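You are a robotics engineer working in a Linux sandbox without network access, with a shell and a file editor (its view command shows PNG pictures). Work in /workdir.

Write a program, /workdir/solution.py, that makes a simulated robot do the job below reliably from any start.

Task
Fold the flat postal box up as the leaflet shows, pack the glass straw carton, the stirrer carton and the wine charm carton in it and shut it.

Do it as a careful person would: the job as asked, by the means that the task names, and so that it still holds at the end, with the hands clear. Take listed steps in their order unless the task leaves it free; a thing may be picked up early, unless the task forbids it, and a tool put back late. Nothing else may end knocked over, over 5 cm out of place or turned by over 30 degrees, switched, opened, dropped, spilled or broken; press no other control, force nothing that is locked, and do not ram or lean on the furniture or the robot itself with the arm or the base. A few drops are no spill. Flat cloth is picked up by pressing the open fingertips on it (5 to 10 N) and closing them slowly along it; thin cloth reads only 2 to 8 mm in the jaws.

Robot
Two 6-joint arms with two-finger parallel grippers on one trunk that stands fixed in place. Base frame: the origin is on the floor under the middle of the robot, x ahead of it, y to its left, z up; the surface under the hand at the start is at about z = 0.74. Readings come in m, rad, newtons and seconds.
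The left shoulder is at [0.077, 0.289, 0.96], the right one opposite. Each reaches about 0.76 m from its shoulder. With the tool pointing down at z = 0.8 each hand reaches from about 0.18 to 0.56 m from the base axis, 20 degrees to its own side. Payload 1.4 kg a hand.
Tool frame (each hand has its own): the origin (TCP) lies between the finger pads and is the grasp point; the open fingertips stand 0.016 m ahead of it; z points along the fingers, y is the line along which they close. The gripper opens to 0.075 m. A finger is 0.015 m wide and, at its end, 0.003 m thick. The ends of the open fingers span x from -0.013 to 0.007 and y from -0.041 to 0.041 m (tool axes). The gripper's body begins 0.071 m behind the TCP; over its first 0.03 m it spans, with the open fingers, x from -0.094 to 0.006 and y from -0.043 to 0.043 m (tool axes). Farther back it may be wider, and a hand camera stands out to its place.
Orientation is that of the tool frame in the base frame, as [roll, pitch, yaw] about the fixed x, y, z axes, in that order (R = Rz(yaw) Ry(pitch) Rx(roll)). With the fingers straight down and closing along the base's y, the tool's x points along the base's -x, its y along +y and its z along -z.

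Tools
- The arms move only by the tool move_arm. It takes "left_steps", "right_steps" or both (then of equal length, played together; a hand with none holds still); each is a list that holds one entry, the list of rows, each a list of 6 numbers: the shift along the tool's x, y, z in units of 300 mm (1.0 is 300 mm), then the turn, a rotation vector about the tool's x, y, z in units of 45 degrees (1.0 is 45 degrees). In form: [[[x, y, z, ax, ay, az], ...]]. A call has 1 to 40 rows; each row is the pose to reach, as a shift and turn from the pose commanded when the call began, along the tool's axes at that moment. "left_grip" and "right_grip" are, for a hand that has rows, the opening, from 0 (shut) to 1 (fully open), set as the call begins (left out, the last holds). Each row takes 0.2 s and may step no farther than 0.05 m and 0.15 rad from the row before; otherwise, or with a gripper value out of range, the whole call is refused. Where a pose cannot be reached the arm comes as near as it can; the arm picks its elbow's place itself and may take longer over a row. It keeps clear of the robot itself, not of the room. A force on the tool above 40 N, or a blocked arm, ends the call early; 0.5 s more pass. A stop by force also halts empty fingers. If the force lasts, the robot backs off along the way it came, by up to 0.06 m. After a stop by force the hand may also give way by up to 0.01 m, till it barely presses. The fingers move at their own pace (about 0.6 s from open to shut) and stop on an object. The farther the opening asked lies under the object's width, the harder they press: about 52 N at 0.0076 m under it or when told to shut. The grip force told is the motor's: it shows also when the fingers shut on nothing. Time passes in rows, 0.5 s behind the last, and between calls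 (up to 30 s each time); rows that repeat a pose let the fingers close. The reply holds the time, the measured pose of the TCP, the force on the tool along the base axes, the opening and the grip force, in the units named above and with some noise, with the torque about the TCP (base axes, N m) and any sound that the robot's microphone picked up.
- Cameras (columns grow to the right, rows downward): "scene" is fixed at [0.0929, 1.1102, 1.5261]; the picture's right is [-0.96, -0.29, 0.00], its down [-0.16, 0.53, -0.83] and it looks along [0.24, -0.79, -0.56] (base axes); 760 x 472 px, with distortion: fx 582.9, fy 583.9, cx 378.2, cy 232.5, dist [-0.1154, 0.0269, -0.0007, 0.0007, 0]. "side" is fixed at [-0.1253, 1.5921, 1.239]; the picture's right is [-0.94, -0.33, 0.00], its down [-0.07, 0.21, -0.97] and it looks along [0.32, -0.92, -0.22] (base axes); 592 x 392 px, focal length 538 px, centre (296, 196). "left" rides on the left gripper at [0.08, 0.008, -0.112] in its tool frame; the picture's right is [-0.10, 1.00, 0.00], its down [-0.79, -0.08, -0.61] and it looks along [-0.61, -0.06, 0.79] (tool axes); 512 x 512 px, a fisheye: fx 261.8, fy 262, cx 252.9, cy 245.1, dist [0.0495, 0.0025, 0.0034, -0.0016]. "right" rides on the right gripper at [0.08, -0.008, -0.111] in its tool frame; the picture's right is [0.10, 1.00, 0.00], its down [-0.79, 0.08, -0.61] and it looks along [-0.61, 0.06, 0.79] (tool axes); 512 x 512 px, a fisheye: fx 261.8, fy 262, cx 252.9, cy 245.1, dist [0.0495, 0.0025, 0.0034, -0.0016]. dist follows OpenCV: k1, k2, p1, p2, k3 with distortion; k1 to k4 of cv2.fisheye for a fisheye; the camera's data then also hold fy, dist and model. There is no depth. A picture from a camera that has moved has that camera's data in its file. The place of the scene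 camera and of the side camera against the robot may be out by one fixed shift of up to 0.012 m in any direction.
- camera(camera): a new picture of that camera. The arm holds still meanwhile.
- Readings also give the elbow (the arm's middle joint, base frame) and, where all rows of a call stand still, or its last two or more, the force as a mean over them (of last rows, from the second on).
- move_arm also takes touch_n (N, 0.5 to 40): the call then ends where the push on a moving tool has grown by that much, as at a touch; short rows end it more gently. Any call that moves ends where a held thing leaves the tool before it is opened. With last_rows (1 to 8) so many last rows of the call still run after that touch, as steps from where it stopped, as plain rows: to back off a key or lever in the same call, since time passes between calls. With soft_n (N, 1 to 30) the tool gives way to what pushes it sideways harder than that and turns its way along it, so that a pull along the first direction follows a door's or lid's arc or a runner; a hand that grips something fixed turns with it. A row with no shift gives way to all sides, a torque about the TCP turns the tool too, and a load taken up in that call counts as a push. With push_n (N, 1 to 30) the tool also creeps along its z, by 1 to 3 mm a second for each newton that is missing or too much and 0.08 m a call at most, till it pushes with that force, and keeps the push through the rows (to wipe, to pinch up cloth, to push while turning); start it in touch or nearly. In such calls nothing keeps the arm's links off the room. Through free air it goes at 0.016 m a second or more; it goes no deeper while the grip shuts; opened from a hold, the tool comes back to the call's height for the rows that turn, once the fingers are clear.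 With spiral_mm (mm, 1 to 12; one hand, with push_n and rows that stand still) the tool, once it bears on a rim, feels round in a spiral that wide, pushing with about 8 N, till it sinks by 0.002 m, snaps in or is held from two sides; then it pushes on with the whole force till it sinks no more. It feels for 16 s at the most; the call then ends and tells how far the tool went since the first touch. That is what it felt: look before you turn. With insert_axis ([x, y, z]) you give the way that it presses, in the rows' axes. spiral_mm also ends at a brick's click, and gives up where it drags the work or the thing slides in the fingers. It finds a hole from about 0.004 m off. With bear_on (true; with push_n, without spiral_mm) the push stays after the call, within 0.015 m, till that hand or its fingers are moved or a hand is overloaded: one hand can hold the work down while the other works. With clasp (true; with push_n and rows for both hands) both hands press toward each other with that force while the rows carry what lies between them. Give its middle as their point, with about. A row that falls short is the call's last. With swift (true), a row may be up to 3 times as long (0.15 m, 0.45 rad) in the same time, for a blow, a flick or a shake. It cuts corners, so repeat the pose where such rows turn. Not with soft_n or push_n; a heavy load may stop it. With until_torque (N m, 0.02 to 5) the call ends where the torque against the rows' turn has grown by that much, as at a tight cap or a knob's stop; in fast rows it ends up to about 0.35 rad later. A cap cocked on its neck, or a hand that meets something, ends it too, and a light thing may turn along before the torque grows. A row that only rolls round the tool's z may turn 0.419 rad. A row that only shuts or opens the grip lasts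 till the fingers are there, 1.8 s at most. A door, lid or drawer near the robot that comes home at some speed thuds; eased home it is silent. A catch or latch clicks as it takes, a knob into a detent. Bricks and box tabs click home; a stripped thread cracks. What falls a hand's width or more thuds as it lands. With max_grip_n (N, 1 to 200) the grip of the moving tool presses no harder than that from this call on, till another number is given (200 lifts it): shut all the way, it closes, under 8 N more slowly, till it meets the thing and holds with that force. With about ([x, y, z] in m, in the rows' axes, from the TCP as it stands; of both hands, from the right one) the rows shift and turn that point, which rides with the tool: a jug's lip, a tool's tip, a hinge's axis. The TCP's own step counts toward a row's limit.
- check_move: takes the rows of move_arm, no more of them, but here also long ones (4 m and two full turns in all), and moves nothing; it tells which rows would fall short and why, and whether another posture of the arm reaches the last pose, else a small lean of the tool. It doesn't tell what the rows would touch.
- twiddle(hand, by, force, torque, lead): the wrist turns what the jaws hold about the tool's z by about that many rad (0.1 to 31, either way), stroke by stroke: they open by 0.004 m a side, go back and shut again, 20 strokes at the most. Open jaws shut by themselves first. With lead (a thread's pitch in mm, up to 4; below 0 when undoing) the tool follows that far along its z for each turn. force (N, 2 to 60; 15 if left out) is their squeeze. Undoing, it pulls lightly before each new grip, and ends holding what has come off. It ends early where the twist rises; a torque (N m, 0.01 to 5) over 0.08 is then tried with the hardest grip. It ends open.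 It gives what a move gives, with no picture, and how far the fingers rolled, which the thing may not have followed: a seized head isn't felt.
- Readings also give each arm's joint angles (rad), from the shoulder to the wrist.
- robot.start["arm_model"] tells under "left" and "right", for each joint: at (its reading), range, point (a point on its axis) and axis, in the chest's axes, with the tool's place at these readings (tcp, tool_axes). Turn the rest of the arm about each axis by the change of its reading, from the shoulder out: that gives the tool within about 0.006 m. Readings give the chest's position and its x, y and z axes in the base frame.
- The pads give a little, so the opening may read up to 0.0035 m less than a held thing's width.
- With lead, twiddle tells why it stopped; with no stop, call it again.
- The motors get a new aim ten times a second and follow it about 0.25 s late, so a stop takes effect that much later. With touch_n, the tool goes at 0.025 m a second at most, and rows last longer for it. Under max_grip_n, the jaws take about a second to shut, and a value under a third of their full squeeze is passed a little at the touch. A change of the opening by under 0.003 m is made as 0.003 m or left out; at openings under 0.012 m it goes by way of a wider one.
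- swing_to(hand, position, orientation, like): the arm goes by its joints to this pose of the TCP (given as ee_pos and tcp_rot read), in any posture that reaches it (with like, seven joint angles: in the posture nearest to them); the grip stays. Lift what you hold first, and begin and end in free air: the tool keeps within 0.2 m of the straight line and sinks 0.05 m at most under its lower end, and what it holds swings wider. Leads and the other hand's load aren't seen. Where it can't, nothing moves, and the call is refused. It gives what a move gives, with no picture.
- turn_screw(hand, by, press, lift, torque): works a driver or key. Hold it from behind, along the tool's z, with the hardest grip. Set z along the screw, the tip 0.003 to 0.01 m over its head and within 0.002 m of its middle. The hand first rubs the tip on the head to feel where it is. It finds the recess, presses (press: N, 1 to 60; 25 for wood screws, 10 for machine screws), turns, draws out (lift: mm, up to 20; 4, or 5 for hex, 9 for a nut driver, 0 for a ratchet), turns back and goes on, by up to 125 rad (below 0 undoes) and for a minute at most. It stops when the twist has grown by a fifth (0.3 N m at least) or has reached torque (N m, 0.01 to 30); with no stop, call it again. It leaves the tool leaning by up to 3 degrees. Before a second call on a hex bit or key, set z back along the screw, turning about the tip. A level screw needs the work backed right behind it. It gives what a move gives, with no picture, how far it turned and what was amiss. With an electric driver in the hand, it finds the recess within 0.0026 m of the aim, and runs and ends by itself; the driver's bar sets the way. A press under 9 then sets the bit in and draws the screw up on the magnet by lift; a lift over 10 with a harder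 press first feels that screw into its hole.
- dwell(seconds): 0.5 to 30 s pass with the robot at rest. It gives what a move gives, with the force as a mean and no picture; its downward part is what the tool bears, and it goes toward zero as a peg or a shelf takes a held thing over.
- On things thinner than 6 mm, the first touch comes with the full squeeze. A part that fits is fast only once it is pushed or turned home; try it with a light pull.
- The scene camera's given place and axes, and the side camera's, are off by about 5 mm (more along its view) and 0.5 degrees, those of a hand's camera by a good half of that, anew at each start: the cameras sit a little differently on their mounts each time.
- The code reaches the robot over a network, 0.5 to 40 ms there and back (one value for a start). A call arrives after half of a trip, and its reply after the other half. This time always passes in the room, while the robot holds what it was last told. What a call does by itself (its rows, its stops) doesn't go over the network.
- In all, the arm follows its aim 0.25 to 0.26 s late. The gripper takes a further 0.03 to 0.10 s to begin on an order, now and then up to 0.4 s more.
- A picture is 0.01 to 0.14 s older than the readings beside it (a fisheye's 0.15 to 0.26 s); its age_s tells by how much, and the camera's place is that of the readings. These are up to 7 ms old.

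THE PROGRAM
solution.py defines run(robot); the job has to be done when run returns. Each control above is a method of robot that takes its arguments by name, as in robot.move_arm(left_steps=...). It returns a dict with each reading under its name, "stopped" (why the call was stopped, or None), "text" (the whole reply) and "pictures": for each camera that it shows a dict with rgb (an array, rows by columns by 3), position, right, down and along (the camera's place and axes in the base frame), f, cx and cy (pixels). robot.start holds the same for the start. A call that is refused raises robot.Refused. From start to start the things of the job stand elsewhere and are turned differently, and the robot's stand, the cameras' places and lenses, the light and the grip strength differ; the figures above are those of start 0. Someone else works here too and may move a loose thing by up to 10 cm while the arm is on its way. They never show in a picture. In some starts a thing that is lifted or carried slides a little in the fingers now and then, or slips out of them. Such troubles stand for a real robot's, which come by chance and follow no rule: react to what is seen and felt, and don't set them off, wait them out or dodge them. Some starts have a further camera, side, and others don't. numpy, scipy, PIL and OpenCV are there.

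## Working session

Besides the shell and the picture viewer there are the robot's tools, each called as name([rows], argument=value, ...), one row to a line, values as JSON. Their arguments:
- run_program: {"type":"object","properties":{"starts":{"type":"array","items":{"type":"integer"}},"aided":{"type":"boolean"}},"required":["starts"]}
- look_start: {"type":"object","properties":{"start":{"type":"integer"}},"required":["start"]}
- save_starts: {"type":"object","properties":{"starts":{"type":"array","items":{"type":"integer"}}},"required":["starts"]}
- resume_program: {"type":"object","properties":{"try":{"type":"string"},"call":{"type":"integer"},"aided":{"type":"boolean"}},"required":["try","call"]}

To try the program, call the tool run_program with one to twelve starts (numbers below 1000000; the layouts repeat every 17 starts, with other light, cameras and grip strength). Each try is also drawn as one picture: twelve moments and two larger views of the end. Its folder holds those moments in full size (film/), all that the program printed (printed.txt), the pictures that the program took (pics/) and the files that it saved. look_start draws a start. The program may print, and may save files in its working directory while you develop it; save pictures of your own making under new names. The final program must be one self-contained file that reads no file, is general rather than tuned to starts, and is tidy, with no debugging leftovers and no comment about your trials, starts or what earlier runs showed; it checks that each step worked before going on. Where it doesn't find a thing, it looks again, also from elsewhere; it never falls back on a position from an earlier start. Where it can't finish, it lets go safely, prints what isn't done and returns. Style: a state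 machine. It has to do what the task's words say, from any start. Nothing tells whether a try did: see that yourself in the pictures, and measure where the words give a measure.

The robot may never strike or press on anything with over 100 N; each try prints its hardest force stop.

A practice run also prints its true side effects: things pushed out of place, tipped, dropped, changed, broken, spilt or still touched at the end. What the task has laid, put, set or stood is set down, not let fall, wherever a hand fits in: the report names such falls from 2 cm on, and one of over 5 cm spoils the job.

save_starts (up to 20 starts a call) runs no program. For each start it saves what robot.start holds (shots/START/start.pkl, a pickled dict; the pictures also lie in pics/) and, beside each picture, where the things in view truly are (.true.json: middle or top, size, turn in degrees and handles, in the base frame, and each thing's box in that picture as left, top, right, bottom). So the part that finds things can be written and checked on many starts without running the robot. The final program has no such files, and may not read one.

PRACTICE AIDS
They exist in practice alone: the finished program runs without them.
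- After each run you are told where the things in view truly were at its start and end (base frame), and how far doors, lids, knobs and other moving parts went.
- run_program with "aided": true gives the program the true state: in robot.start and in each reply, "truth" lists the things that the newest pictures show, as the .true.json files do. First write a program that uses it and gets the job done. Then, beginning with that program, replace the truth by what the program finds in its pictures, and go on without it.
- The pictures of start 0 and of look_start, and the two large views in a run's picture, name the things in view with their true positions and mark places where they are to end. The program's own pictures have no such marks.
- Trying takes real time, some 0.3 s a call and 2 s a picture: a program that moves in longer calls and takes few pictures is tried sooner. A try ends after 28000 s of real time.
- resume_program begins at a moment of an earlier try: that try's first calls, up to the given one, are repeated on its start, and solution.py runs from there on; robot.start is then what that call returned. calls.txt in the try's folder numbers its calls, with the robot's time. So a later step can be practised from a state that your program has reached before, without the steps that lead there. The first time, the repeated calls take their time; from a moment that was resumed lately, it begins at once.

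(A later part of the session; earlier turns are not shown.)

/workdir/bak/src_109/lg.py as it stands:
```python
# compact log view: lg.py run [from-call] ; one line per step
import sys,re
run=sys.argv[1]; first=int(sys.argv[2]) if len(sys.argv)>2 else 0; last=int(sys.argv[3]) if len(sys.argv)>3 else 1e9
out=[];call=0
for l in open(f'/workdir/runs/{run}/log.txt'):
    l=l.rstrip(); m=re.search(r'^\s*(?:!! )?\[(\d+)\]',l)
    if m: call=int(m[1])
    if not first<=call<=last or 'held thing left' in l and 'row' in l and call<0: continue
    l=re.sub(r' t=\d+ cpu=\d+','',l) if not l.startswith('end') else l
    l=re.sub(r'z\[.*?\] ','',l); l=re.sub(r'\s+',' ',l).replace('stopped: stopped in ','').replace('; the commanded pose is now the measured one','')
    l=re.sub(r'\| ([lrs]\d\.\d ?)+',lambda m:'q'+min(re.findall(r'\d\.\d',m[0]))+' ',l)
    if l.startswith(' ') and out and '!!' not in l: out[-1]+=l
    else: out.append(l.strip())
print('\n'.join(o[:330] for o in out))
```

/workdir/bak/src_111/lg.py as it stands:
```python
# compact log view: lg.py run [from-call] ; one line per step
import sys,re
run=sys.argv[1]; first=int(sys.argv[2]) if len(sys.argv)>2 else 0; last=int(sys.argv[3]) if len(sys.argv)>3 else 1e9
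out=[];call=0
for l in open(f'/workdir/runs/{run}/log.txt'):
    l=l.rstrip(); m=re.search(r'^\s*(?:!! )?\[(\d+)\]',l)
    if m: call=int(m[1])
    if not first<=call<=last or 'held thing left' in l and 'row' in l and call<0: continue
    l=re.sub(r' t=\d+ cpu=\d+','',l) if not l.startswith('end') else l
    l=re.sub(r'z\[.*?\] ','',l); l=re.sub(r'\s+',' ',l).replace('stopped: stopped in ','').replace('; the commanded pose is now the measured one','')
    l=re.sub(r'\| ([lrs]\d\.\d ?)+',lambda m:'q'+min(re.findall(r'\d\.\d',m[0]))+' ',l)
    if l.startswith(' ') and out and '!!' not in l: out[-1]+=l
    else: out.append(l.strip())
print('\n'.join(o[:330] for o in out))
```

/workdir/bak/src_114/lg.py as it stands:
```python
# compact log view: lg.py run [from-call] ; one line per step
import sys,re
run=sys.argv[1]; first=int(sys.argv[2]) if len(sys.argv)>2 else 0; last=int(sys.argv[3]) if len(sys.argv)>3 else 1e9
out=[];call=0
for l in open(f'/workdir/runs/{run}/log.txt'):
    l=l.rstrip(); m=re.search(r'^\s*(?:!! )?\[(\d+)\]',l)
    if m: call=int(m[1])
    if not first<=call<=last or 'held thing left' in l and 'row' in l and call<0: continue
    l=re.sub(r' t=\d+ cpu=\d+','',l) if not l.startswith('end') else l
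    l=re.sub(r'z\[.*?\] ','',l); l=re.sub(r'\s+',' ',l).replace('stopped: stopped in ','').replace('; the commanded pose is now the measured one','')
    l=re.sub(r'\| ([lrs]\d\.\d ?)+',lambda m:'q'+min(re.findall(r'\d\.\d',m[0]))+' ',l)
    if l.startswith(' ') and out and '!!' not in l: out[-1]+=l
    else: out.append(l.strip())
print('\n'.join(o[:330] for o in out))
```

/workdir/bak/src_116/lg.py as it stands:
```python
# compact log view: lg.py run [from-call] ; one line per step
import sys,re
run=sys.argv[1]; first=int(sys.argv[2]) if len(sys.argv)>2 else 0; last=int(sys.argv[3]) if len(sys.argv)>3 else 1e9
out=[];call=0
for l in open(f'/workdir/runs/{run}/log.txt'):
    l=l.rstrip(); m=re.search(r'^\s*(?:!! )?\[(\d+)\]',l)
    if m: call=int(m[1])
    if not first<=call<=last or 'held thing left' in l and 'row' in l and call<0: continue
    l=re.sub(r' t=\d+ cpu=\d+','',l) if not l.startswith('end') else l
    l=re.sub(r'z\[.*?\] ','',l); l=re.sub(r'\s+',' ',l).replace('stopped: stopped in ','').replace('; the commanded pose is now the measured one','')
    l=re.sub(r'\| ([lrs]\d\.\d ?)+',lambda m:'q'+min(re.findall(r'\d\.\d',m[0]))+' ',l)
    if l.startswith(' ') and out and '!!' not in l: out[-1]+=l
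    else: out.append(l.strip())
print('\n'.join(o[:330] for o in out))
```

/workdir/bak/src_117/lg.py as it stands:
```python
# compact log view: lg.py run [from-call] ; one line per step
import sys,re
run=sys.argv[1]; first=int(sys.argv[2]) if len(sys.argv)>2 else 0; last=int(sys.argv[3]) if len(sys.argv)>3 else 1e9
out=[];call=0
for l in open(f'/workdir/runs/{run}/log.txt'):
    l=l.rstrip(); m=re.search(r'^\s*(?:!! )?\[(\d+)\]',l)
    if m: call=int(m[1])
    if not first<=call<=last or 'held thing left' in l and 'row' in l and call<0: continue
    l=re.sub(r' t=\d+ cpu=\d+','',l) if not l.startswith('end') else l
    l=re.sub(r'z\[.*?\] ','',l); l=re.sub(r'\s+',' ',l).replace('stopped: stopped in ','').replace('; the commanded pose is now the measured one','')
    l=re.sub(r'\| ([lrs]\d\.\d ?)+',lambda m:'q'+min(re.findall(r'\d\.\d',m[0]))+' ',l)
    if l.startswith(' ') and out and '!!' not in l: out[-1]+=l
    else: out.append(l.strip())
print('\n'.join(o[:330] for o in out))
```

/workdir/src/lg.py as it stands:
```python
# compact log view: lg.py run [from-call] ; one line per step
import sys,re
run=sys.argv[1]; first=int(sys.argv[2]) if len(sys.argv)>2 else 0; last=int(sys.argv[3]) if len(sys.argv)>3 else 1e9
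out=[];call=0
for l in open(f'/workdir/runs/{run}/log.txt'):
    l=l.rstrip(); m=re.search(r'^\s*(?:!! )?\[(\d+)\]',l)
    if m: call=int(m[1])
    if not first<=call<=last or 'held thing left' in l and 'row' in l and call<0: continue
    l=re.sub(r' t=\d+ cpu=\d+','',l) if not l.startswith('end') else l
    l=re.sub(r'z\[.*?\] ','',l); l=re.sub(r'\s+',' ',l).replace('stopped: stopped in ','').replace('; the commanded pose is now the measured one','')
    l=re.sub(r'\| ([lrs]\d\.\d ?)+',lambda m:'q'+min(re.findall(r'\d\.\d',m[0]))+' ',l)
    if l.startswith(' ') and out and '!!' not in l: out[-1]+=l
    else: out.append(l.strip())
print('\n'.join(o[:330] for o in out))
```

```bash
cd /workdir/src; python3 lg.py 119_start84 400
```

```text
[402] bending front
[402] sliding the box -> ^92 | side_r 90/91 q0.9 err -10 3 -0.1 plan 2.0 l at [ 0.39 0.25 94.41] -> ^37 | front 16/18 q1.1 err -12 4 0.2
[436] rolling the front wall
[436] sliding the box -> ^91 | side_r 92/91 q1.0 err -12 3 0.1 [490] row 2 (right hand): the held thing left the tool [521] right hand out of reac: row 2 (row 2: the arm would meet the robot's body; short by 0.02 m and 0.052 rad) [522] right hand out of reac: row 1 (row 1: the arm would meet the robot's body; short by 0.021 m an
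!! [522] In state fold_front: an arm fell short of its way. [523] right hand out of reac: row 1 (row 1: the arm would meet the robot's body; short by 0.013 m and 0.017 rad) [525] right hand out of reac: row 1 (row 1: the arm would meet the robot's body; short by 0.021 m and 0.0 rad)
!! [525] In state recover: an arm fell short of its way. [526] right hand out of reac: row 1 (row 1: the arm would meet the robot's body; short by 0.012 m and 0.017 rad) [528] right hand out of reac: row 1 (row 1: the arm would meet the robot's body; short by 0.02 m and 0.0 rad) [529] right hand out of reac: row 1 (row 1: the ar
!! [534] In state recover: an arm fell short of its way. [535] right hand out of reac: row 1 (row 1: the arm would meet the robot's body; short by 0.009 m and 0.017 rad) [537] right hand out of reac: row 1 (row 1: the arm would meet the robot's body; short by 0.022 m and 0.0 rad)
!! [537] In state recover: an arm fell short of its way. [538] right hand out of reac: row 1 (row 1: the arm would meet the robot's body; short by 0.012 m and 0.017 rad) [540] right hand out of reac: row 1 (row 1: the arm would meet the robot's body; short by 0.02 m and 0.0 rad) [541] right hand out of reac: row 1 (row 1: the ar
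!! [542] In state recover: an arm fell short of its way. [543] right hand out of reac: row 1 (row 1: the arm would meet the robot's body; short by 0.013 m and 0.017 rad) [545] right hand out of reac: row 1 (row 1: the arm would meet the robot's body; short by 0.021 m and 0.0 rad)
!! [545] In state recover: an arm fell short of its way. [546] right hand out of reac: row 1 (row 1: the arm would meet the robot's body; short by 0.012 m and 0.017 rad) [548] right hand out of reac: row 1 (row 1: the arm would meet the robot's body; short by 0.02 m and 0.0 rad) [549] right hand out of reac: row 1 (row 1: the ar
!! [554] In state recover: an arm fell short of its way. [555] right hand out of reac: row 1 (row 1: the arm would meet the robot's body; short by 0.008 m and 0.017 rad) [557] right hand out of reac: row 1 (row 1: the arm would meet the robot's body; short by 0.02 m and 0.0 rad) [558] right hand out of reac: row 1 (row 1: the ar
!! [563] In state recover: an arm fell short of its way. [564] right hand out of reac: row 1 (row 1: the arm would meet the robot's body; short by 0.01 m and 0.017 rad) [566] right hand out of reac: row 1 (row 1: the arm would meet the robot's body; short by 0.022 m and 0.0 rad)
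!! [566] In state recover: an arm fell short of its way. [567] right hand out of reac: row 1 (row 1: the arm would meet the robot's body; short by 0.013 m and 0.017 rad) [569] right hand out of reac: row 1 (row 1: the arm would meet the robot's body; short by 0.021 m and 0.0 rad)
!! [569] In state recover: an arm fell short of its way. [570] right hand out of reac: row 1 (row 1: the arm would meet the robot's body; short by 0.013 m and 0.017 rad) [572] right hand out of reac: row 1 (row 1: the arm would meet the robot's body; short by 0.021 m and 0.0 rad)
!! [572] In state recover: an arm fell short of its way. [573] right hand out of reac: row 1 (row 1: the arm would meet the robot's body; short by 0.013 m and 0.017 rad) [575] right hand out of reac: row 1 (row 1: the arm would meet the robot's body; short by 0.021 m and 0.0 rad)
!! [575] Not done: the front wall is not rolled over the ears; its tabs are not home; the lid's wings are not folded; the back wall is not raised; the lid's flap is not folded; the cartons are not all packed; the lid is not shut; the hands are not clear.
end [575] t=1004 cpu=61 front=90 top=80 inner=99 ear_rf=90 side_r=91 ear_lf=90 side_l=91 ear_rb=95 ear_lb=94
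```

```bash
cd /workdir/src; ls ../runs/119_start71 ../runs/119_start71/pics | head -70; cat d1_camera.py
```

```text
../runs/119_start71:
calls.txt
events.pkl
film
film.png
log.txt
pics
printed.txt
rec.pkl
snaps.pkl
solution.py

../runs/119_start71/pics:
000_left.json
000_left.png
000_right.json
000_right.png
000_scene.json
000_scene.png
000_side.json
000_side.png
007_scene.json
007_scene.png
008_left.json
008_left.png
009_right.json
009_right.png
014_scene.json
014_scene.png
015_left.json
015_left.png
016_right.json
016_right.png
021_scene.json
021_scene.png
022_left.json
022_left.png
023_right.json
023_right.png
028_scene.json
028_scene.png
029_left.json
029_left.png
030_right.json
030_right.png
035_scene.json
035_scene.png
036_left.json
036_left.png
037_right.json
037_right.png
042_scene.json
042_scene.png
043_left.json
043_left.png
044_right.json
044_right.png
049_scene.json
049_scene.png
050_left.json
050_left.png
051_right.json
051_right.png
056_scene.json
056_scene.png
057_left.json
057_left.png
058_right.json
058_right.png


# ======================================================================== pictures

LENS = np.array([0.08, 0, -0.112])
CARD_TINT, GREY_TINT, GLARE_TINT = np.array([[0.22, 0.4], [0.05, 0.15], [0.03, 0.09]])
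SCALES, FINENESS = (1, 2, 4), 8000


def sample(image, pixels):
    """The image's values at pixels (..., 2); 0 outside it."""
    flat = pixels.reshape(-1, 2).astype(np.float32)
    values = cv2.remap(image, np.resize(flat, (len(flat) // 500 + 1, 500, 2)), None, cv2.INTER_LINEAR)
    return values.reshape(-1, *image.shape[2:])[:len(flat)].reshape(pixels.shape[:-1] + image.shape[2:])


def blur(image, sigma):
    return cv2.GaussianBlur(image.astype(np.float32), (0, 0), sigma)


def shrunk(mask, pixels):
    return cv2.erode(np.uint8(mask), cv2.getStructuringElement(cv2.MORPH_ELLIPSE, (2 * pixels + 1,) * 2)) > 0


def grown(mask, pixels):
    return ~shrunk(~mask, pixels)


def patches(mask, least_area):
    """The connected parts of a mask, the largest first."""
    _, labels, sizes, _ = cv2.connectedComponentsWithStats(np.uint8(mask))
    areas = sizes[1:, cv2.CC_STAT_AREA]
    return [labels == number + 1 for number in np.argsort(-areas)[:np.count_nonzero(areas >= least_area)]]


def joined(masks, like):
    return np.any([np.zeros_like(like), *masks], 0)


class View:
    """A picture, the pose of its camera, and what its pixels show.

    `shade` is the logarithm of brightness. `tint` holds the logarithms of red over green and of green over blue,
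    freed of the camera's colour `cast`. Where that is not known yet, it is taken from the card and wood in view.
    """

    def __init__(self, name, picture, arms, cast=None):
        self.name, self.arm = name, copy(arms.get(name))
        self.given = pose(picture['position'], frame(np.array(picture['along']), np.array(picture['right'])))
        self.pose = self.arm.camera_correction(self.arm.faults) @ self.given if self.arm else self.given
        self.focus = np.array([picture['f'], picture.get('fy', picture['f'])])
        self.centre = np.array([picture['cx'], picture['cy']])
        k = picture.get('dist', np.zeros(5))
        if picture.get('model') == 'fisheye':
            self.angles = np.linspace(0, 1.6, 200)
            self.radii = self.angles * np.polyval([*k[::-1], 1], self.angles ** 2)
        else:
            self.angles = np.linspace(0, 0.9, 200)
            self.radii = np.tan(self.angles) * np.polyval([k[4], k[1], k[0], 1], np.tan(self.angles) ** 2)
        rgb = picture['rgb'].astype(np.float32) + 4
        self.shade, self.tint = np.log(rgb.mean(2)), -np.diff(np.log(blur(rgb, 0.8)))
        self.open = ~self.covered(arms.values()) & grown(blur(rgb.max(2), 2) > 22, 1)
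        self.cast = self.cast_on_table() if cast is None else cast
        self.tint -= np.float32(self.cast)

    def cast_on_table(self):
        spots = self.project(np.mgrid[0.25:0.6:30j, -0.05:0.45:30j, TABLE:TABLE:1j].reshape(3, -1).T)
        casts = sample(self.tint, spots)[self.shows(self.open, spots)] - CARD_TINT
        return np.median(casts, 0) if len(casts) else np.zeros(2)

    def moved_to(self, camera_pose):
        """The same picture, as if it had been taken from there."""
        view = copy(self)
        view.pose, view.slopes = camera_pose, self.slopes
        return view

    @property
    def eye(self):
        return self.pose[:3, 3]

    def project(self, points):
        local = (points - self.eye) @ self.pose[:3, :3]
        aside = norm(local[..., :2]) + 1e-9
        radius = np.interp(np.arctan2(aside, local[..., 2]), self.angles, self.radii)
        return local[..., :2] * (radius / aside)[..., None] * self.focus + self.centre

    def rays(self, pixels):
        aside = (pixels - self.centre) / self.focus
        radius = norm(aside)[..., None] + 1e-9
        angle = np.interp(radius, self.radii, self.angles)
        return np.concatenate([aside / radius * np.sin(angle), np.cos(angle)], -1) @ self.pose[:3, :3].T

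    def on_level(self, pixels, height):
        rays = self.rays(pixels)
        return self.eye + rays * (height - self.eye[2]) / np.minimum(rays[..., 2:], -0.01)

    @staticmethod
    def shows(mask, pixels):
        return sample(np.uint8(mask), pixels) > 0

    def covered(self, arms):
        """The pixels that the arms hide."""
        height, width = self.shade.shape
        balls = np.vstack([arm.true_balls for arm in arms]) - self.eye
        radii = np.tile(RADII + np.interp(RADII, [0.002, 0.012, 0.019], [0, 0.006, 0]), len(arms))
        radii += 0.002 + 0.025 * norm(balls)
        far = norm(balls) > radii + 0.005
        rays = self.rays(np.stack(np.meshgrid(np.arange(1.5, width, 4), np.arange(1.5, height, 4)), -1))
        inside = (rays @ unit(balls[far]).T - np.sqrt(1 - (radii / norm(balls))[far] ** 2)).max(-1)
        return cv2.resize(inside, (width, height)) > 0

    @cached_property
    def brown(self):
        """The pixels that show card or wood."""
        red, yellow = np.moveaxis(blur(self.tint, 1), -1, 0)
        return self.open & (red + yellow > 0.33) & (red > 0.04) & (yellow > 0.15) & (yellow < red + 0.32)

    def colours(self, sigma, neutral=GREY_TINT):
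        """The hue and the strength of the pixels' colours."""
        colour = blur(self.tint, sigma) - neutral
        return azimuth(np.moveaxis(colour, -1, 0)), norm(colour)

    @cached_property
    def table(self):
        """The pixels that surely show the table or card, and not the floor, which is yellower."""
        hue, _ = self.colours(3)
        mask = shrunk(self.brown & (blur(self.tint.sum(2), 1.5) > 0.47) & (hue < 61), 1)
        pixels = np.stack(np.meshgrid(*map(np.arange, mask.shape[::-1])), -1)
        return joined(patches(mask, 4000), mask) & (self.rays(pixels)[..., 2] < -0.3)

    @cached_property
    def slopes(self):
        """Slopes of shade, redness and depth of colour; curvatures of shade at three scales; and where they hold."""
        valid = shrunk(grown(self.brown, 2), 3) & self.open
        planes = np.dstack([self.shade, self.tint[..., 0], self.tint.sum(2)])
        filled = blur(planes * valid[..., None], 4) / (blur(valid, 4)[..., None] + 1e-6)
        shade, red, depth = np.moveaxis(np.where(valid[..., None], planes, filled), -1, 0)

        def derivative(plane, sigma, dx, dy):
            return cv2.Sobel(blur(plane, sigma), -1, dx, dy, ksize=1 if dx * dy == 0 else 3) * (
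                sigma ** (dx + dy) / (4 if dx * dy else 1 if dx + dy == 2 else 2))

        first = [derivative(plane, sigma, *order) for plane, sigma in ((shade, 1), (red, 1.8), (depth, 1.3))
                 for order in ((1, 0), (0, 1))]
        second = [derivative(shade, sigma, *order) for sigma in SCALES for order in ((2, 0), (1, 1), (0, 2))]
        return cv2.merge([np.int16(np.rint(plane * FINENESS)) for plane in first + second + [shrunk(valid, 2)]])

    def slopes_at(self, pixels):
        return sample(self.slopes, pixels) / np.float32(FINENESS)

    @cached_property
    def cardness(self):
        """From -1 on wood to 1 on card, which is less red than the wood near it, or of a deeper colour in shade."""
        def local(plane, mask, size):
            return ndimage.uniform_filter(plane * mask, size) / (ndimage.uniform_filter(np.float32(mask), size) + 1e-4)

        brown = self.brown & (self.colours(3)[0] < 62)
        red, depth = local(self.tint[..., 0], brown, 7), local(self.tint.sum(2), brown, 5)
        paler = local(red - 0.3 * depth, brown & (depth < 0.8), 220) - (red - 0.3 * depth)
        values = np.clip(np.maximum(paler / 0.015, (depth - 0.8) / 0.1), -1, 1)
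        return np.float32(np.where(brown, values, -0.5 * self.open))
```

```bash
cd /workdir/src; cat d2_edges.py d3_tracker.py
```

```text
# ======================================================================== the box's edges in a picture

CUT, FOLD, SLOT = range(3)
Pieces = namedtuple('Pieces', 'panel parent sort middle half')


def _pieces():
    """Short straight pieces of the blank's cut edges, creases and slots; each runs clockwise round its panel."""
    def on_crease(name, ends):
        return np.abs((ends - PANELS[name].crease) @ cross(UP, PANELS[name].axis)).max() < 0.0002

    lines = [('floor', SLOT, np.array([[-0.0699, 0.057 * side - 0.013, 0], [-0.0699, 0.057 * side + 0.013, 0]]))
             for side in (1, -1)]
    for name, panel in PANELS.items():
        corners = np.c_[panel.outline, np.zeros(len(panel.outline))]
        if cv2.contourArea(np.float32(panel.outline), True) > 0:
            corners = corners[::-1]
        for ends in np.stack([corners, np.roll(corners, -1, 0)], 1):
            if not any(on_crease(child, ends) for child in HINGES if PANELS[child].parent == name):
                lines.append((name, FOLD if panel.parent and on_crease(name, ends) else CUT, ends))
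    rows = []
    for name, sort, (a, b) in lines:
        count = int(norm(b - a) / 0.015 + 0.6)
        rows += [(NUMBER[name], NUMBER[PANELS[name].parent or name], sort,
                  a + (b - a) * (k + 0.5) / count + UP * CARD / 2, (b - a) / count / 2) for k in range(count)]
    return Pieces(*map(np.array, zip(*rows)))


def _blank():
    """For each millimetre of the flat blank, the number of its panel."""
    numbers = np.full((700, 700), -1, np.int16)
    for number, panel in enumerate(PANELS.values()):
        cv2.fillPoly(numbers, [np.int32((panel.outline[:, ::-1] * 1000 + 350) * 8)], number, shift=3)
    return numbers


PIECES, BLANK = _pieces(), _blank()


def cast(eye, rays, poses):
    """How far rays (states, n, 3) go till they meet a panel (states, panels, 4, 4), and which one that is."""
    axes = poses[..., :3, :3]
    eyes, rays = (eye - poses[..., None, :3, 3]) @ axes, rays[:, None] @ axes
    reach = (CARD / 2 - eyes[..., 2]) / (rays[..., 2] + 1e-12)
    cells = np.clip((eyes[..., :2] + rays[..., :2] * reach[..., None]) * 1000 + 350.5, 0, len(BLANK) - 1).astype(int)
    reach[(BLANK[cells[..., 0], cells[..., 1]] != np.arange(len(PANELS))[:, None]) | (reach < 0)] = np.inf
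    return reach.min(1), reach.argmin(1)


DAYLIGHT = np.array([0.77, 0.19, 1])
RIM_BAND, SLIT, CREASE, CONTRAST, PLAIN = range(5)

# For each look of an edge, how much the cues speak for it (as log odds). The columns: the change of shade as it is
# expected, and either way; the changes of redness and of depth of colour; darkness; ripple; and a constant.
EVIDENCE = np.array([[0.0, 0.0, 1.13, 0.0, 0.8, 1.09, -1.84],
                     [0.0, 0.0, 0.0, 0.0, 1.6, 0.0, -1.01],
                     [0.0, 0.0, 0.0, 0.0, 1.2, 0.0, -0.87],
                     [1.67, 0.0, 0.0, 0.29, 0.0, 0.0, -2.09],
                     [0.0, 1.63, 0.79, 0.0, 0.0, -0.64, -1.45]])


def shade_of(normals):
    return np.log(0.37 + 0.63 * np.maximum(normals @ DAYLIGHT, 0))


def tolerant(odds, sigma=0):
    """Log odds that allow for a piece being hidden by something unforeseen, or lying some pixels aside."""
    ratios = np.exp(np.minimum(odds, 3.5))
    return np.log(0.15 + 0.85 * (ndimage.gaussian_filter1d(ratios, sigma) if sigma else ratios))


class Edges:
    """The pieces that a view would show of the box in some states (states, panels, 4, 4), and how they would look."""

    def __init__(self, view, poses, chosen=slice(None)):
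        panel, parent, sort, middle, half = (column[chosen] for column in PIECES)
        own = poses[:, panel]
        middle, half = apply(own, middle[:, None])[..., 0, :], (own[..., :3, :3] @ half[..., None])[..., 0]
        normal, other = own[..., :3, 2], poses[:, parent][..., :3, 2]
        outward, back, distance = unit(cross(normal, half)), unit(view.eye - middle), norm(view.eye - middle)
        across = unit(cross(back, half))
        across *= np.sign(dot(across, outward))[..., None]

        def beside(offset):
            """The normal of the face that is seen there, its distance from the piece's panel, and if it is wood."""
            rays = unit(middle + across * offset - view.eye)
            reach, met = cast(view.eye, rays, poses)
            normals, wood = np.take_along_axis(poses[..., :3, 2], met[..., None], 1), reach > 9
            normals = np.where(wood[..., None], UP, normals * -np.sign(dot(normals, rays))[..., None])
            return normals, np.abs(dot(view.eye + rays * np.minimum(reach, 9)[..., None] - middle, normal)), wood

        (near, near_gap, near_wood), (far, far_gap, far_wood) = beside(-0.0028), beside(0.0028)
        flush = (dot(near, far) > 0.985) & (np.maximum(near_gap, far_gap) < 0.002)
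        contrast, wood = shade_of(far) - shade_of(near), far_wood * 1 - near_wood
        band = (sort == CUT) & (dot(outward, back) > 0.1) & ~flush
        face_on = band & (dot(outward, back) > 0.5)
        look = np.select([face_on, np.abs(contrast) > 0.3, (sort == FOLD) & (wood == 0), flush, band],
                         [RIM_BAND, CONTRAST, CREASE, SLIT, RIM_BAND], PLAIN)
        width = np.select([look == CREASE, band, sort == SLOT], [0.005, CARD * dot(outward, back), 0.004], 0.0015)

        # The line that shows lies on one of the card's faces; a cut face is dark, and joins the darker side.
        hollow = np.where(np.minimum(dot(normal, back), dot(other, back)) > 0, 1, -1)
        corner = (normal + other) * (hollow / np.maximum(1 + dot(normal, other), 0.8))[..., None]
        face = np.sign(dot(normal, back)) * np.where(band, -np.sign(contrast) * (look == CONTRAST), 1)
        point = middle + np.where((sort == FOLD)[:, None], corner, normal * face[..., None]) * CARD / 2

        seen = (cast(view.eye, unit(point - view.eye), poses)[0] > norm(point - view.eye) - 0.002)
        seen &= flush | (sort != SLOT)
        self.view, (self.state, number) = view, np.nonzero(seen)
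        self.piece, self.point, self.look = np.arange(len(PIECES.panel))[chosen][number], point[seen], look[seen]
        self.contrast, self.wood = np.clip(contrast[seen] / 0.4, -1, 1), wood[seen]
        self.pixel = view.project(self.point)
        self.along = view.project(self.point + half[seen]) - self.pixel
        sideways = view.project(self.point + across[seen] * 0.001) - self.pixel
        self.normal = unit(self.along[:, ::-1] * [1, -1] + 1e-9)
        self.normal *= np.sign(dot(self.normal, sideways))[:, None]
        self.weight = np.minimum(norm(self.along) / 4.5, 1) * (view.slopes_at(self.pixel)[:, -1] > 0.99)
        self.sigma = (width * view.focus[0] / distance)[seen] * 0.45

    def cues(self, offsets):
        """The cues (pieces, offsets, cues) with the pieces shifted sideways by some pixels, and where they hold."""
        pixels = self.pixel[:, None] + self.normal[:, None] * offsets[:, None]
        values = self.view.slopes_at(pixels + np.multiply.outer([-0.8, -0.4, 0, 0.4, 0.8], self.along[:, None]))
        x, y = np.float32(self.normal.T[..., None])
        ripple = np.abs(values[..., 0] * y - values[..., 1] * x).mean(0)
        values = values.mean(0)
        shade, red, depth = (values[..., k] * x + values[..., k + 1] * y for k in (0, 2, 4))
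        shares = [np.interp(self.sigma, SCALES, row)[:, None] for row in np.eye(3)]
        dark = sum(share * (values[..., k] * x * x + 2 * values[..., k + 1] * x * y + values[..., k + 2] * y * y)
                   for k, share in zip((6, 9, 12), shares))
        contrast, wood = self.contrast[:, None], self.wood[:, None] * (1 - np.abs(self.contrast[:, None]))
        dark /= np.where(self.look == CREASE, 0.008, 0.03)[:, None]
        cues = [np.arcsinh(shade / 0.03) * contrast, np.arcsinh(np.abs(shade) / 0.015), np.arcsinh(red / 0.006) * wood,
                np.arcsinh(depth / 0.025) * -contrast, np.arcsinh(dark), np.arcsinh(ripple / 0.015), 1 + 0 * shade]
        return np.stack(cues, -1), values[..., 15] > 0.99

    def odds(self, offsets):
        """The log odds (pieces, offsets) that a piece lies so many pixels aside; 0 where the picture does not tell."""
        cues, valid = self.cues(offsets)
        return (cues @ EVIDENCE[self.look][..., None])[..., 0] * valid

    def score(self):
        """The log odds that each piece lies where it is expected, give or take a pixel."""
        return tolerant(self.odds(np.array([-1, 0, 1])).max(1) - 0.3) * self.weight

    def levers(self):
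        """How many pixels each piece moves sideways for a twist (shift, turn about the base's origin)."""
        slopes = dot(self.view.project(self.point + np.eye(3)[:, None] * 1e-4) - self.pixel, self.normal).T / 1e-4
        return np.hstack([slopes, cross(self.point, slopes)])


# ======================================================================== tracking the box
# One state holds the box's place, its angles, the faults of both arms, and a picture's own error of pose.

PLACE, ANGLES, WOBBLE = slice(0, 3), slice(3, 17), slice(53, 59)
FAULTS = {'left': slice(17, 35), 'right': slice(35, 53)}
ANGLE = {name: 3 + number for number, name in enumerate(HINGES)}
CARRIES = np.array([[name in with_children(parent) for parent in ['floor'] * 3 + HINGES] for name in PANELS])
RANGES = {'top': (-4, 190, 2), 'back': (-2, 96, 1), 'lid': (-12, 100, 1), 'flap': (-4, 112, 2),
          **dict.fromkeys(EARS, (-60, 135, 2))}
HAND_WOBBLE, FIXED_WOBBLE = np.repeat([0.0005, 0.002], 3), np.repeat([0.009, 0.009], 3)
DRIFT = np.r_[[0.4] * 3, [1] * 3, [0.4] * 3, np.zeros(9)] * 1e-3
ROUGHLY = (0.022, 0.022, 6)
FAIR_QUALITY = 0.3

Match = namedtuple('Match', 'view pose belief support amount')


class Belief(namedtuple('Belief', 'state covariance')):
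    def loosened(self, index, spread):
        extra = np.zeros(len(self.state))
        extra[index] = np.square(spread)
        return Belief(self.state, self.covariance + np.diag(extra))

    def reset(self, index, value, spread):
        state, covariance = self.state.copy(), self.covariance.copy()
        state[index], covariance[index], covariance[:, index] = value, 0, 0
        return Belief(state, covariance).loosened(index, spread)


def angles_in(state):
    return dict(zip(HINGES, state[ANGLES]))


def poses_in(state):
    return on_table(state[PLACE]) @ panel_poses(angles_in(state))


def camera_pose(view, state):
    correction = view.arm.camera_correction(state[FAULTS[view.name]]) if view.arm else np.eye(4)
    return correction @ view.given @ nudge(state[WOBBLE])


def bent(name, angle):
    """The angles for a hinge. The narrow top of the front wall cannot be seen apart from the inner wall."""
    top = min(0.7 * angle, 82)
    return {'top': top, 'inner': angle - top} if name == 'top' else {name: angle}


def peaks(offsets, odds, window):
    """For each piece, the offset and height of its best peak within about that window."""
    rows = np.arange(len(odds))
    best = (odds - 0.5 * (offsets / window) ** 2)[:, 1:-1].argmax(1) + 1
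    for _ in range(3):
        best = np.clip(best + np.argmax([odds[rows, best + k] - 1e-6 * k * k for k in (-1, 0, 1)], 0) - 1,
                       1, len(offsets) - 2)
    before, top, after = (odds[rows, best + k] for k in (-1, 0, 1))
    return offsets[best] + np.clip((before - after) / np.minimum(before - 2 * top + after, -1e-6) / 2, -1, 1), top


def support(*matches):
    return sum(match.support for match in matches)


def quality(*matches):
    """The mean log odds of the pieces that were in view, drawn toward 0 where these are few."""
    return support(*matches) / (sum(match.amount for match in matches) + 20)


class Tracker:
    """Fits the model of the box to the edges in pictures, and learns the arms' faults as it does so.

    `doubts` holds the expected angles of the hinges that have to be seen anew, `before` their last known ones,
    `fixed` the hinges that cannot turn any more, and `views` what has been seen since the box was last handled.
    """

    def __init__(self, arms):
        self.arms, self.lost = arms, False
        self.doubts, self.before, self.fixed, self.views = {}, {}, set(), []
        spread = np.r_[np.ones(3), np.full(14, 0.15), FAULT_SPREAD, FAULT_SPREAD, np.ones(6)]
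        self.belief = Belief(np.r_[np.zeros(17), USUAL_FAULTS, USUAL_FAULTS, np.zeros(6)], np.diag(spread ** 2))
        self.usual_quality = defaultdict(lambda: 2 * FAIR_QUALITY)
        self.random = np.random.default_rng(0)

    # ---- what the hands have done

    def put(self, place):
        self.belief, self.views = self.belief.reset(PLACE, place, [0.006, 0.006, 2]), []

    def assume(self, angles, spread=3):
        for name, angle in angles.items():
            self.belief = self.belief.reset(ANGLE[name], angle, spread)

    def fix(self, angles):
        self.assume(angles, 0.4)
        self.fixed.update(angles)

    def expect(self, angles):
        """The box has been handled, and these hinges should have come to rest at about these angles."""
        known = angles_in(self.belief.state)
        raised = [ANGLE[name] for name in HINGES if abs(known[name]) > 3 and name not in self.fixed]
        self.belief, self.views = self.belief.loosened(PLACE, [0.004, 0.004, 1]).loosened(raised, 1.5), []
        self.before = {**known, **{name: self.before[name] for name in self.doubts}}
        for name, angle in angles.items():
            if name not in self.fixed:
                self.doubts[name] = angle
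                self.assume(bent(name, angle))

    # ---- one view

    def twists(self, view, state):
        """For each part of the state, how it moves the panels that it carries, or the world before the camera."""
        twists = np.zeros((len(state), 6))
        twists[0, :3], twists[1, :3] = X, Y
        for index, (panel, matrix) in enumerate(zip(PANELS.values(), poses_in(state)), 2):
            point, axis = (panel.crease, panel.axis) if panel.parent else (NOTHING, UP)
            turn = np.radians(matrix[:3, :3] @ axis)
            twists[index] = np.r_[cross(apply(matrix, point), turn), turn]
        back = inverse(camera_pose(view, state))
        for index in np.r_[FAULTS.get(view.name, WOBBLE), WOBBLE]:
            change = camera_pose(view, state + np.eye(len(state))[index] * 1e-6) @ back
            twists[index] = -1e6 * change[[0, 1, 2, 2, 0, 1], [3, 3, 3, 1, 2, 0]]
        return twists

    def edges(self, view, state, twists):
        """The edges of all panels whose angle is not in doubt, and how they move with the state."""
        unsure = CARRIES[:, [ANGLE[name] for name in self.doubts]].any(1)
        edges = Edges(view.moved_to(camera_pose(view, state)), poses_in(state)[None], ~unsure[PIECES.panel])
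        slopes = edges.levers() @ twists.T
        slopes[:, :ANGLES.stop] *= CARRIES[PIECES.panel[edges.piece]]
        return edges, slopes

    def climb(self, edges, slopes, reach):
        """Among steps of about 1 along each column of `slopes`, the one that brings the pieces on the most edges."""
        odds, rows = edges.odds(np.arange(-reach, reach + 1)), np.arange(len(slopes))
        mean, root = np.zeros(slopes.shape[1]), np.eye(slopes.shape[1])
        for _ in range(5):
            steps = mean + self.random.standard_normal((500, len(mean))) @ root.T
            blurred = tolerant(odds, max(0.25 * np.median(norm(slopes @ root)), 0.8))
            columns = np.clip(np.rint(steps @ slopes.T).astype(int) + reach, 0, 2 * reach)
            best = steps[np.argsort(0.5 * dot(steps, steps) - 0.5 * blurred[rows, columns] @ edges.weight)[:40]]
            mean, root = best[:12].mean(0), np.linalg.cholesky(0.8 * np.cov(best.T) + 0.08 * root @ root.T)
        return mean

    def match(self, view, belief):
        """The belief that comes of fitting a view, beside what was believed before."""
        state, covariance = belief.reset(WOBBLE, 0, HAND_WOBBLE if view.arm else FIXED_WOBBLE)
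        root, twists, step = np.linalg.cholesky(covariance), self.twists(view, state), np.zeros(len(state))
        for share in (1, 0.35, 0.12):
            edges, slopes = self.edges(view, state + root @ step, twists)
            slopes = (slopes @ root * share) * (edges.weight > 0)[:, None]
            spread = np.percentile(np.r_[norm(slopes), 0], 90)
            if spread < 1.5:
                break
            main = np.linalg.eigh(slopes.T @ slopes)[1][:, -8:]
            step += main @ self.climb(edges, slopes @ main, int(min(3 * spread, 55)) + 2) * share
        offsets = np.arange(-6., 7)
        for window in (2.5, 1.5, 1.2):
            edges, slopes = self.edges(view, state + root @ step, twists)
            slopes, (found, heights) = slopes @ root, peaks(offsets, edges.odds(offsets), window)
            wanted = found + slopes @ step
            for _ in range(4):
                misses = (wanted - slopes @ step) / window
                weights = edges.weight * np.clip(heights / 2, 0, 1) / (1 + misses ** 2) ** 2
                information = np.eye(len(root)) + slopes.T @ (slopes * weights[:, None])
                step = np.linalg.solve(information, slopes.T @ (weights * wanted))
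        belief = Belief(state + root @ step, root @ np.linalg.solve(information, root.T))
        edges, _ = self.edges(view, belief.state, twists)
        return Match(view, edges.view.pose, belief, edges.score().sum(), edges.weight.sum())

    def accept(self, match):
        self.belief, match.view.pose = match.belief, match.pose
        self.views = self.views[-6:] + [match.view]
        self.usual_quality[match.view.name] += 0.2 * (quality(match) - self.usual_quality[match.view.name])
        for hand, arm in self.arms.items():
            arm.faults = self.belief.state[FAULTS[hand]]

    def follow(self, view):
        """Take in a hand's view; returns whether it shows the box about where it was thought to be."""
        belief = self.belief.loosened(FAULTS[view.name], DRIFT)
        match, shifted = self.match(view, belief), self.match(view, belief.loosened(PLACE, ROUGHLY))
        if shifted.support > 1.15 * match.support + 10:
            match, self.views = shifted, []
        if quality(match) < max(FAIR_QUALITY, 0.45 * self.usual_quality[view.name]):
            return False
        self.accept(match)
        return True

    # ---- several views

    def places_of_card(self, views, count):
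        """The places at which the box would cover the most of what has the colour of card."""
        cells = np.argwhere(BLANK[::30, ::30] >= 0) * 30
        flat = np.c_[cells / 1000 - 0.35, np.zeros(len(cells))]
        card = apply(panel_poses(angles_in(self.belief.state))[BLANK[tuple(cells.T)]], flat[:, None])[:, 0]
        wood = np.mgrid[-0.3:0.4:0.025, -0.25:0.25:0.025, :1].reshape(3, -1).T
        wood = wood[np.abs(cdist(wood[:, :2], card[:, :2]).min(1) - 0.04) < 0.012]
        weights = np.r_[np.full(len(card), 1 / len(card)), np.full(len(wood), -1 / len(wood))]
        places = np.mgrid[0.24:0.66:0.02, -0.2:0.5:0.02, -180:180:10].reshape(3, -1).T
        ratings = np.zeros(len(places))
        for view, some in product(views, np.array_split(np.arange(len(places)), 40)):
            pixels = view.project(apply(on_table(places[some]), np.vstack([card, wood])))
            ratings[some] += sample(view.cardness, pixels) @ weights
        for _ in range(count):
            place = places[ratings.argmax()]
            ratings[effort(place, places) < 0.042] = -np.inf
            yield place

    def chain(self, views, belief):
        """Matches of all the views, each of which builds on the better ones."""
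        if not views:
            return []
        match = max((self.match(view, belief) for view in views), key=quality)
        others = [view for view in views if view is not match.view]
        return [match] + self.chain(others, match.belief if quality(match) > FAIR_QUALITY else belief)

    def adopt(self, matches):
        """Accept those of a chain that are good, if they are good enough to tell that this is the box."""
        if quality(matches[0]) < 2 * FAIR_QUALITY and quality(*matches) < FAIR_QUALITY:
            return False
        self.views, self.lost = [], False
        for match in matches:
            if quality(match) > FAIR_QUALITY:
                self.accept(match)
            else:
                match.view.pose = camera_pose(match.view, self.belief.reset(WOBBLE, 0, 0).state)
        return True

    def best_chain(self, views, beliefs):
        """The one of the beliefs that the views bear out best, and its chain."""
        return max(((belief, self.chain(views, belief)) for belief in beliefs), key=lambda pair: support(*pair[1]))

    def search(self, views):
        """Look for the box all over the table, then try the poses that look alike; returns whether it was found."""
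        beliefs = [self.belief.reset(PLACE, self.belief.state[PLACE], [0.005, 0.005, 1])]
        beliefs += [self.belief.reset(PLACE, place, ROUGHLY) for place in self.places_of_card(views, 14)]
        if self.doubts:
            hinges, angles = [ANGLE[name] for name in self.doubts], [self.before[name] for name in self.doubts]
            unturned = self.belief.reset(hinges, angles, 3)
            beliefs += [unturned.reset(PLACE, belief.state[PLACE], ROUGHLY) for belief in beliefs[:6]]
        belief, matches = self.best_chain(views, beliefs)
        found = on_table(matches[0].belief.state[PLACE])
        alike = [belief.reset(PLACE, place_of(found @ pose(X * shift, about(UP, turn))), ROUGHLY)
                 for shift, turn in product((0, -0.055, 0.055), range(0, 360, 90))]
        return self.adopt(self.best_chain(views, [belief] + alike)[1])

    def calibrate(self, views):
        """Work out the arms' faults anew, from views all round the box; returns whether they fit."""
        belief = self.belief
        for index in FAULTS.values():
            belief = belief.reset(index, USUAL_FAULTS, FAULT_SPREAD)
        beliefs = [belief.reset(PLACE, belief.state[PLACE] + [0, 0, turn], ROUGHLY) for turn in (0, 180)]
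        return self.adopt(self.best_chain(views, beliefs)[1])

    def scan(self, name):
        """The likeliest angle of a hinge that is in doubt, and the chance that it lies within a few degrees."""
        carried, state = CARRIES[:, ANGLE[name]], self.belief.state
        loose = CARRIES[:, [ANGLE[other] for other in self.doubts if other != name and carried[NUMBER[other]]]].any(1)
        loose = loose[np.where(PIECES.sort == FOLD, PIECES.parent, PIECES.panel)]
        tried = np.arange(*RANGES.get(name, (-4, 135, 2)))
        poses = on_table(state[PLACE]) @ [panel_poses({**angles_in(state), **bent(name, angle)}) for angle in tried]
        odds = np.log(0.01 + np.exp(-0.5 * ((tried - self.doubts[name]) / 5) ** 2))
        moving = carried[PIECES.panel] & ~((PIECES.panel == NUMBER[name]) & (PIECES.sort == FOLD))
        for view in self.views:
            edges = Edges(view, poses, moving)
            scores = 0.6 * edges.score()
            own, others = (np.bincount(edges.state, scores * (loose[edges.piece] == kind), len(tried))
                           for kind in (False, True))
            odds += np.logaddexp(own + np.logaddexp(others, 0), -3)
        chances = np.exp(odds - odds.max())
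        near = np.abs(tried - tried[odds.argmax()]) < 5
        return np.average(tried[near], weights=chances[near]), chances[near].sum() / chances.sum()

    def resolve(self, least_chance):
        """Settle the doubts of which the views make sure enough, from the floor outward."""
        for name in HINGES:
            if name in self.doubts and PANELS[name].parent not in self.doubts:
                angle, chance = self.scan(name)
                if chance >= least_chance:
                    self.assume(bent(name, angle), 2)
                    del self.doubts[name]
```

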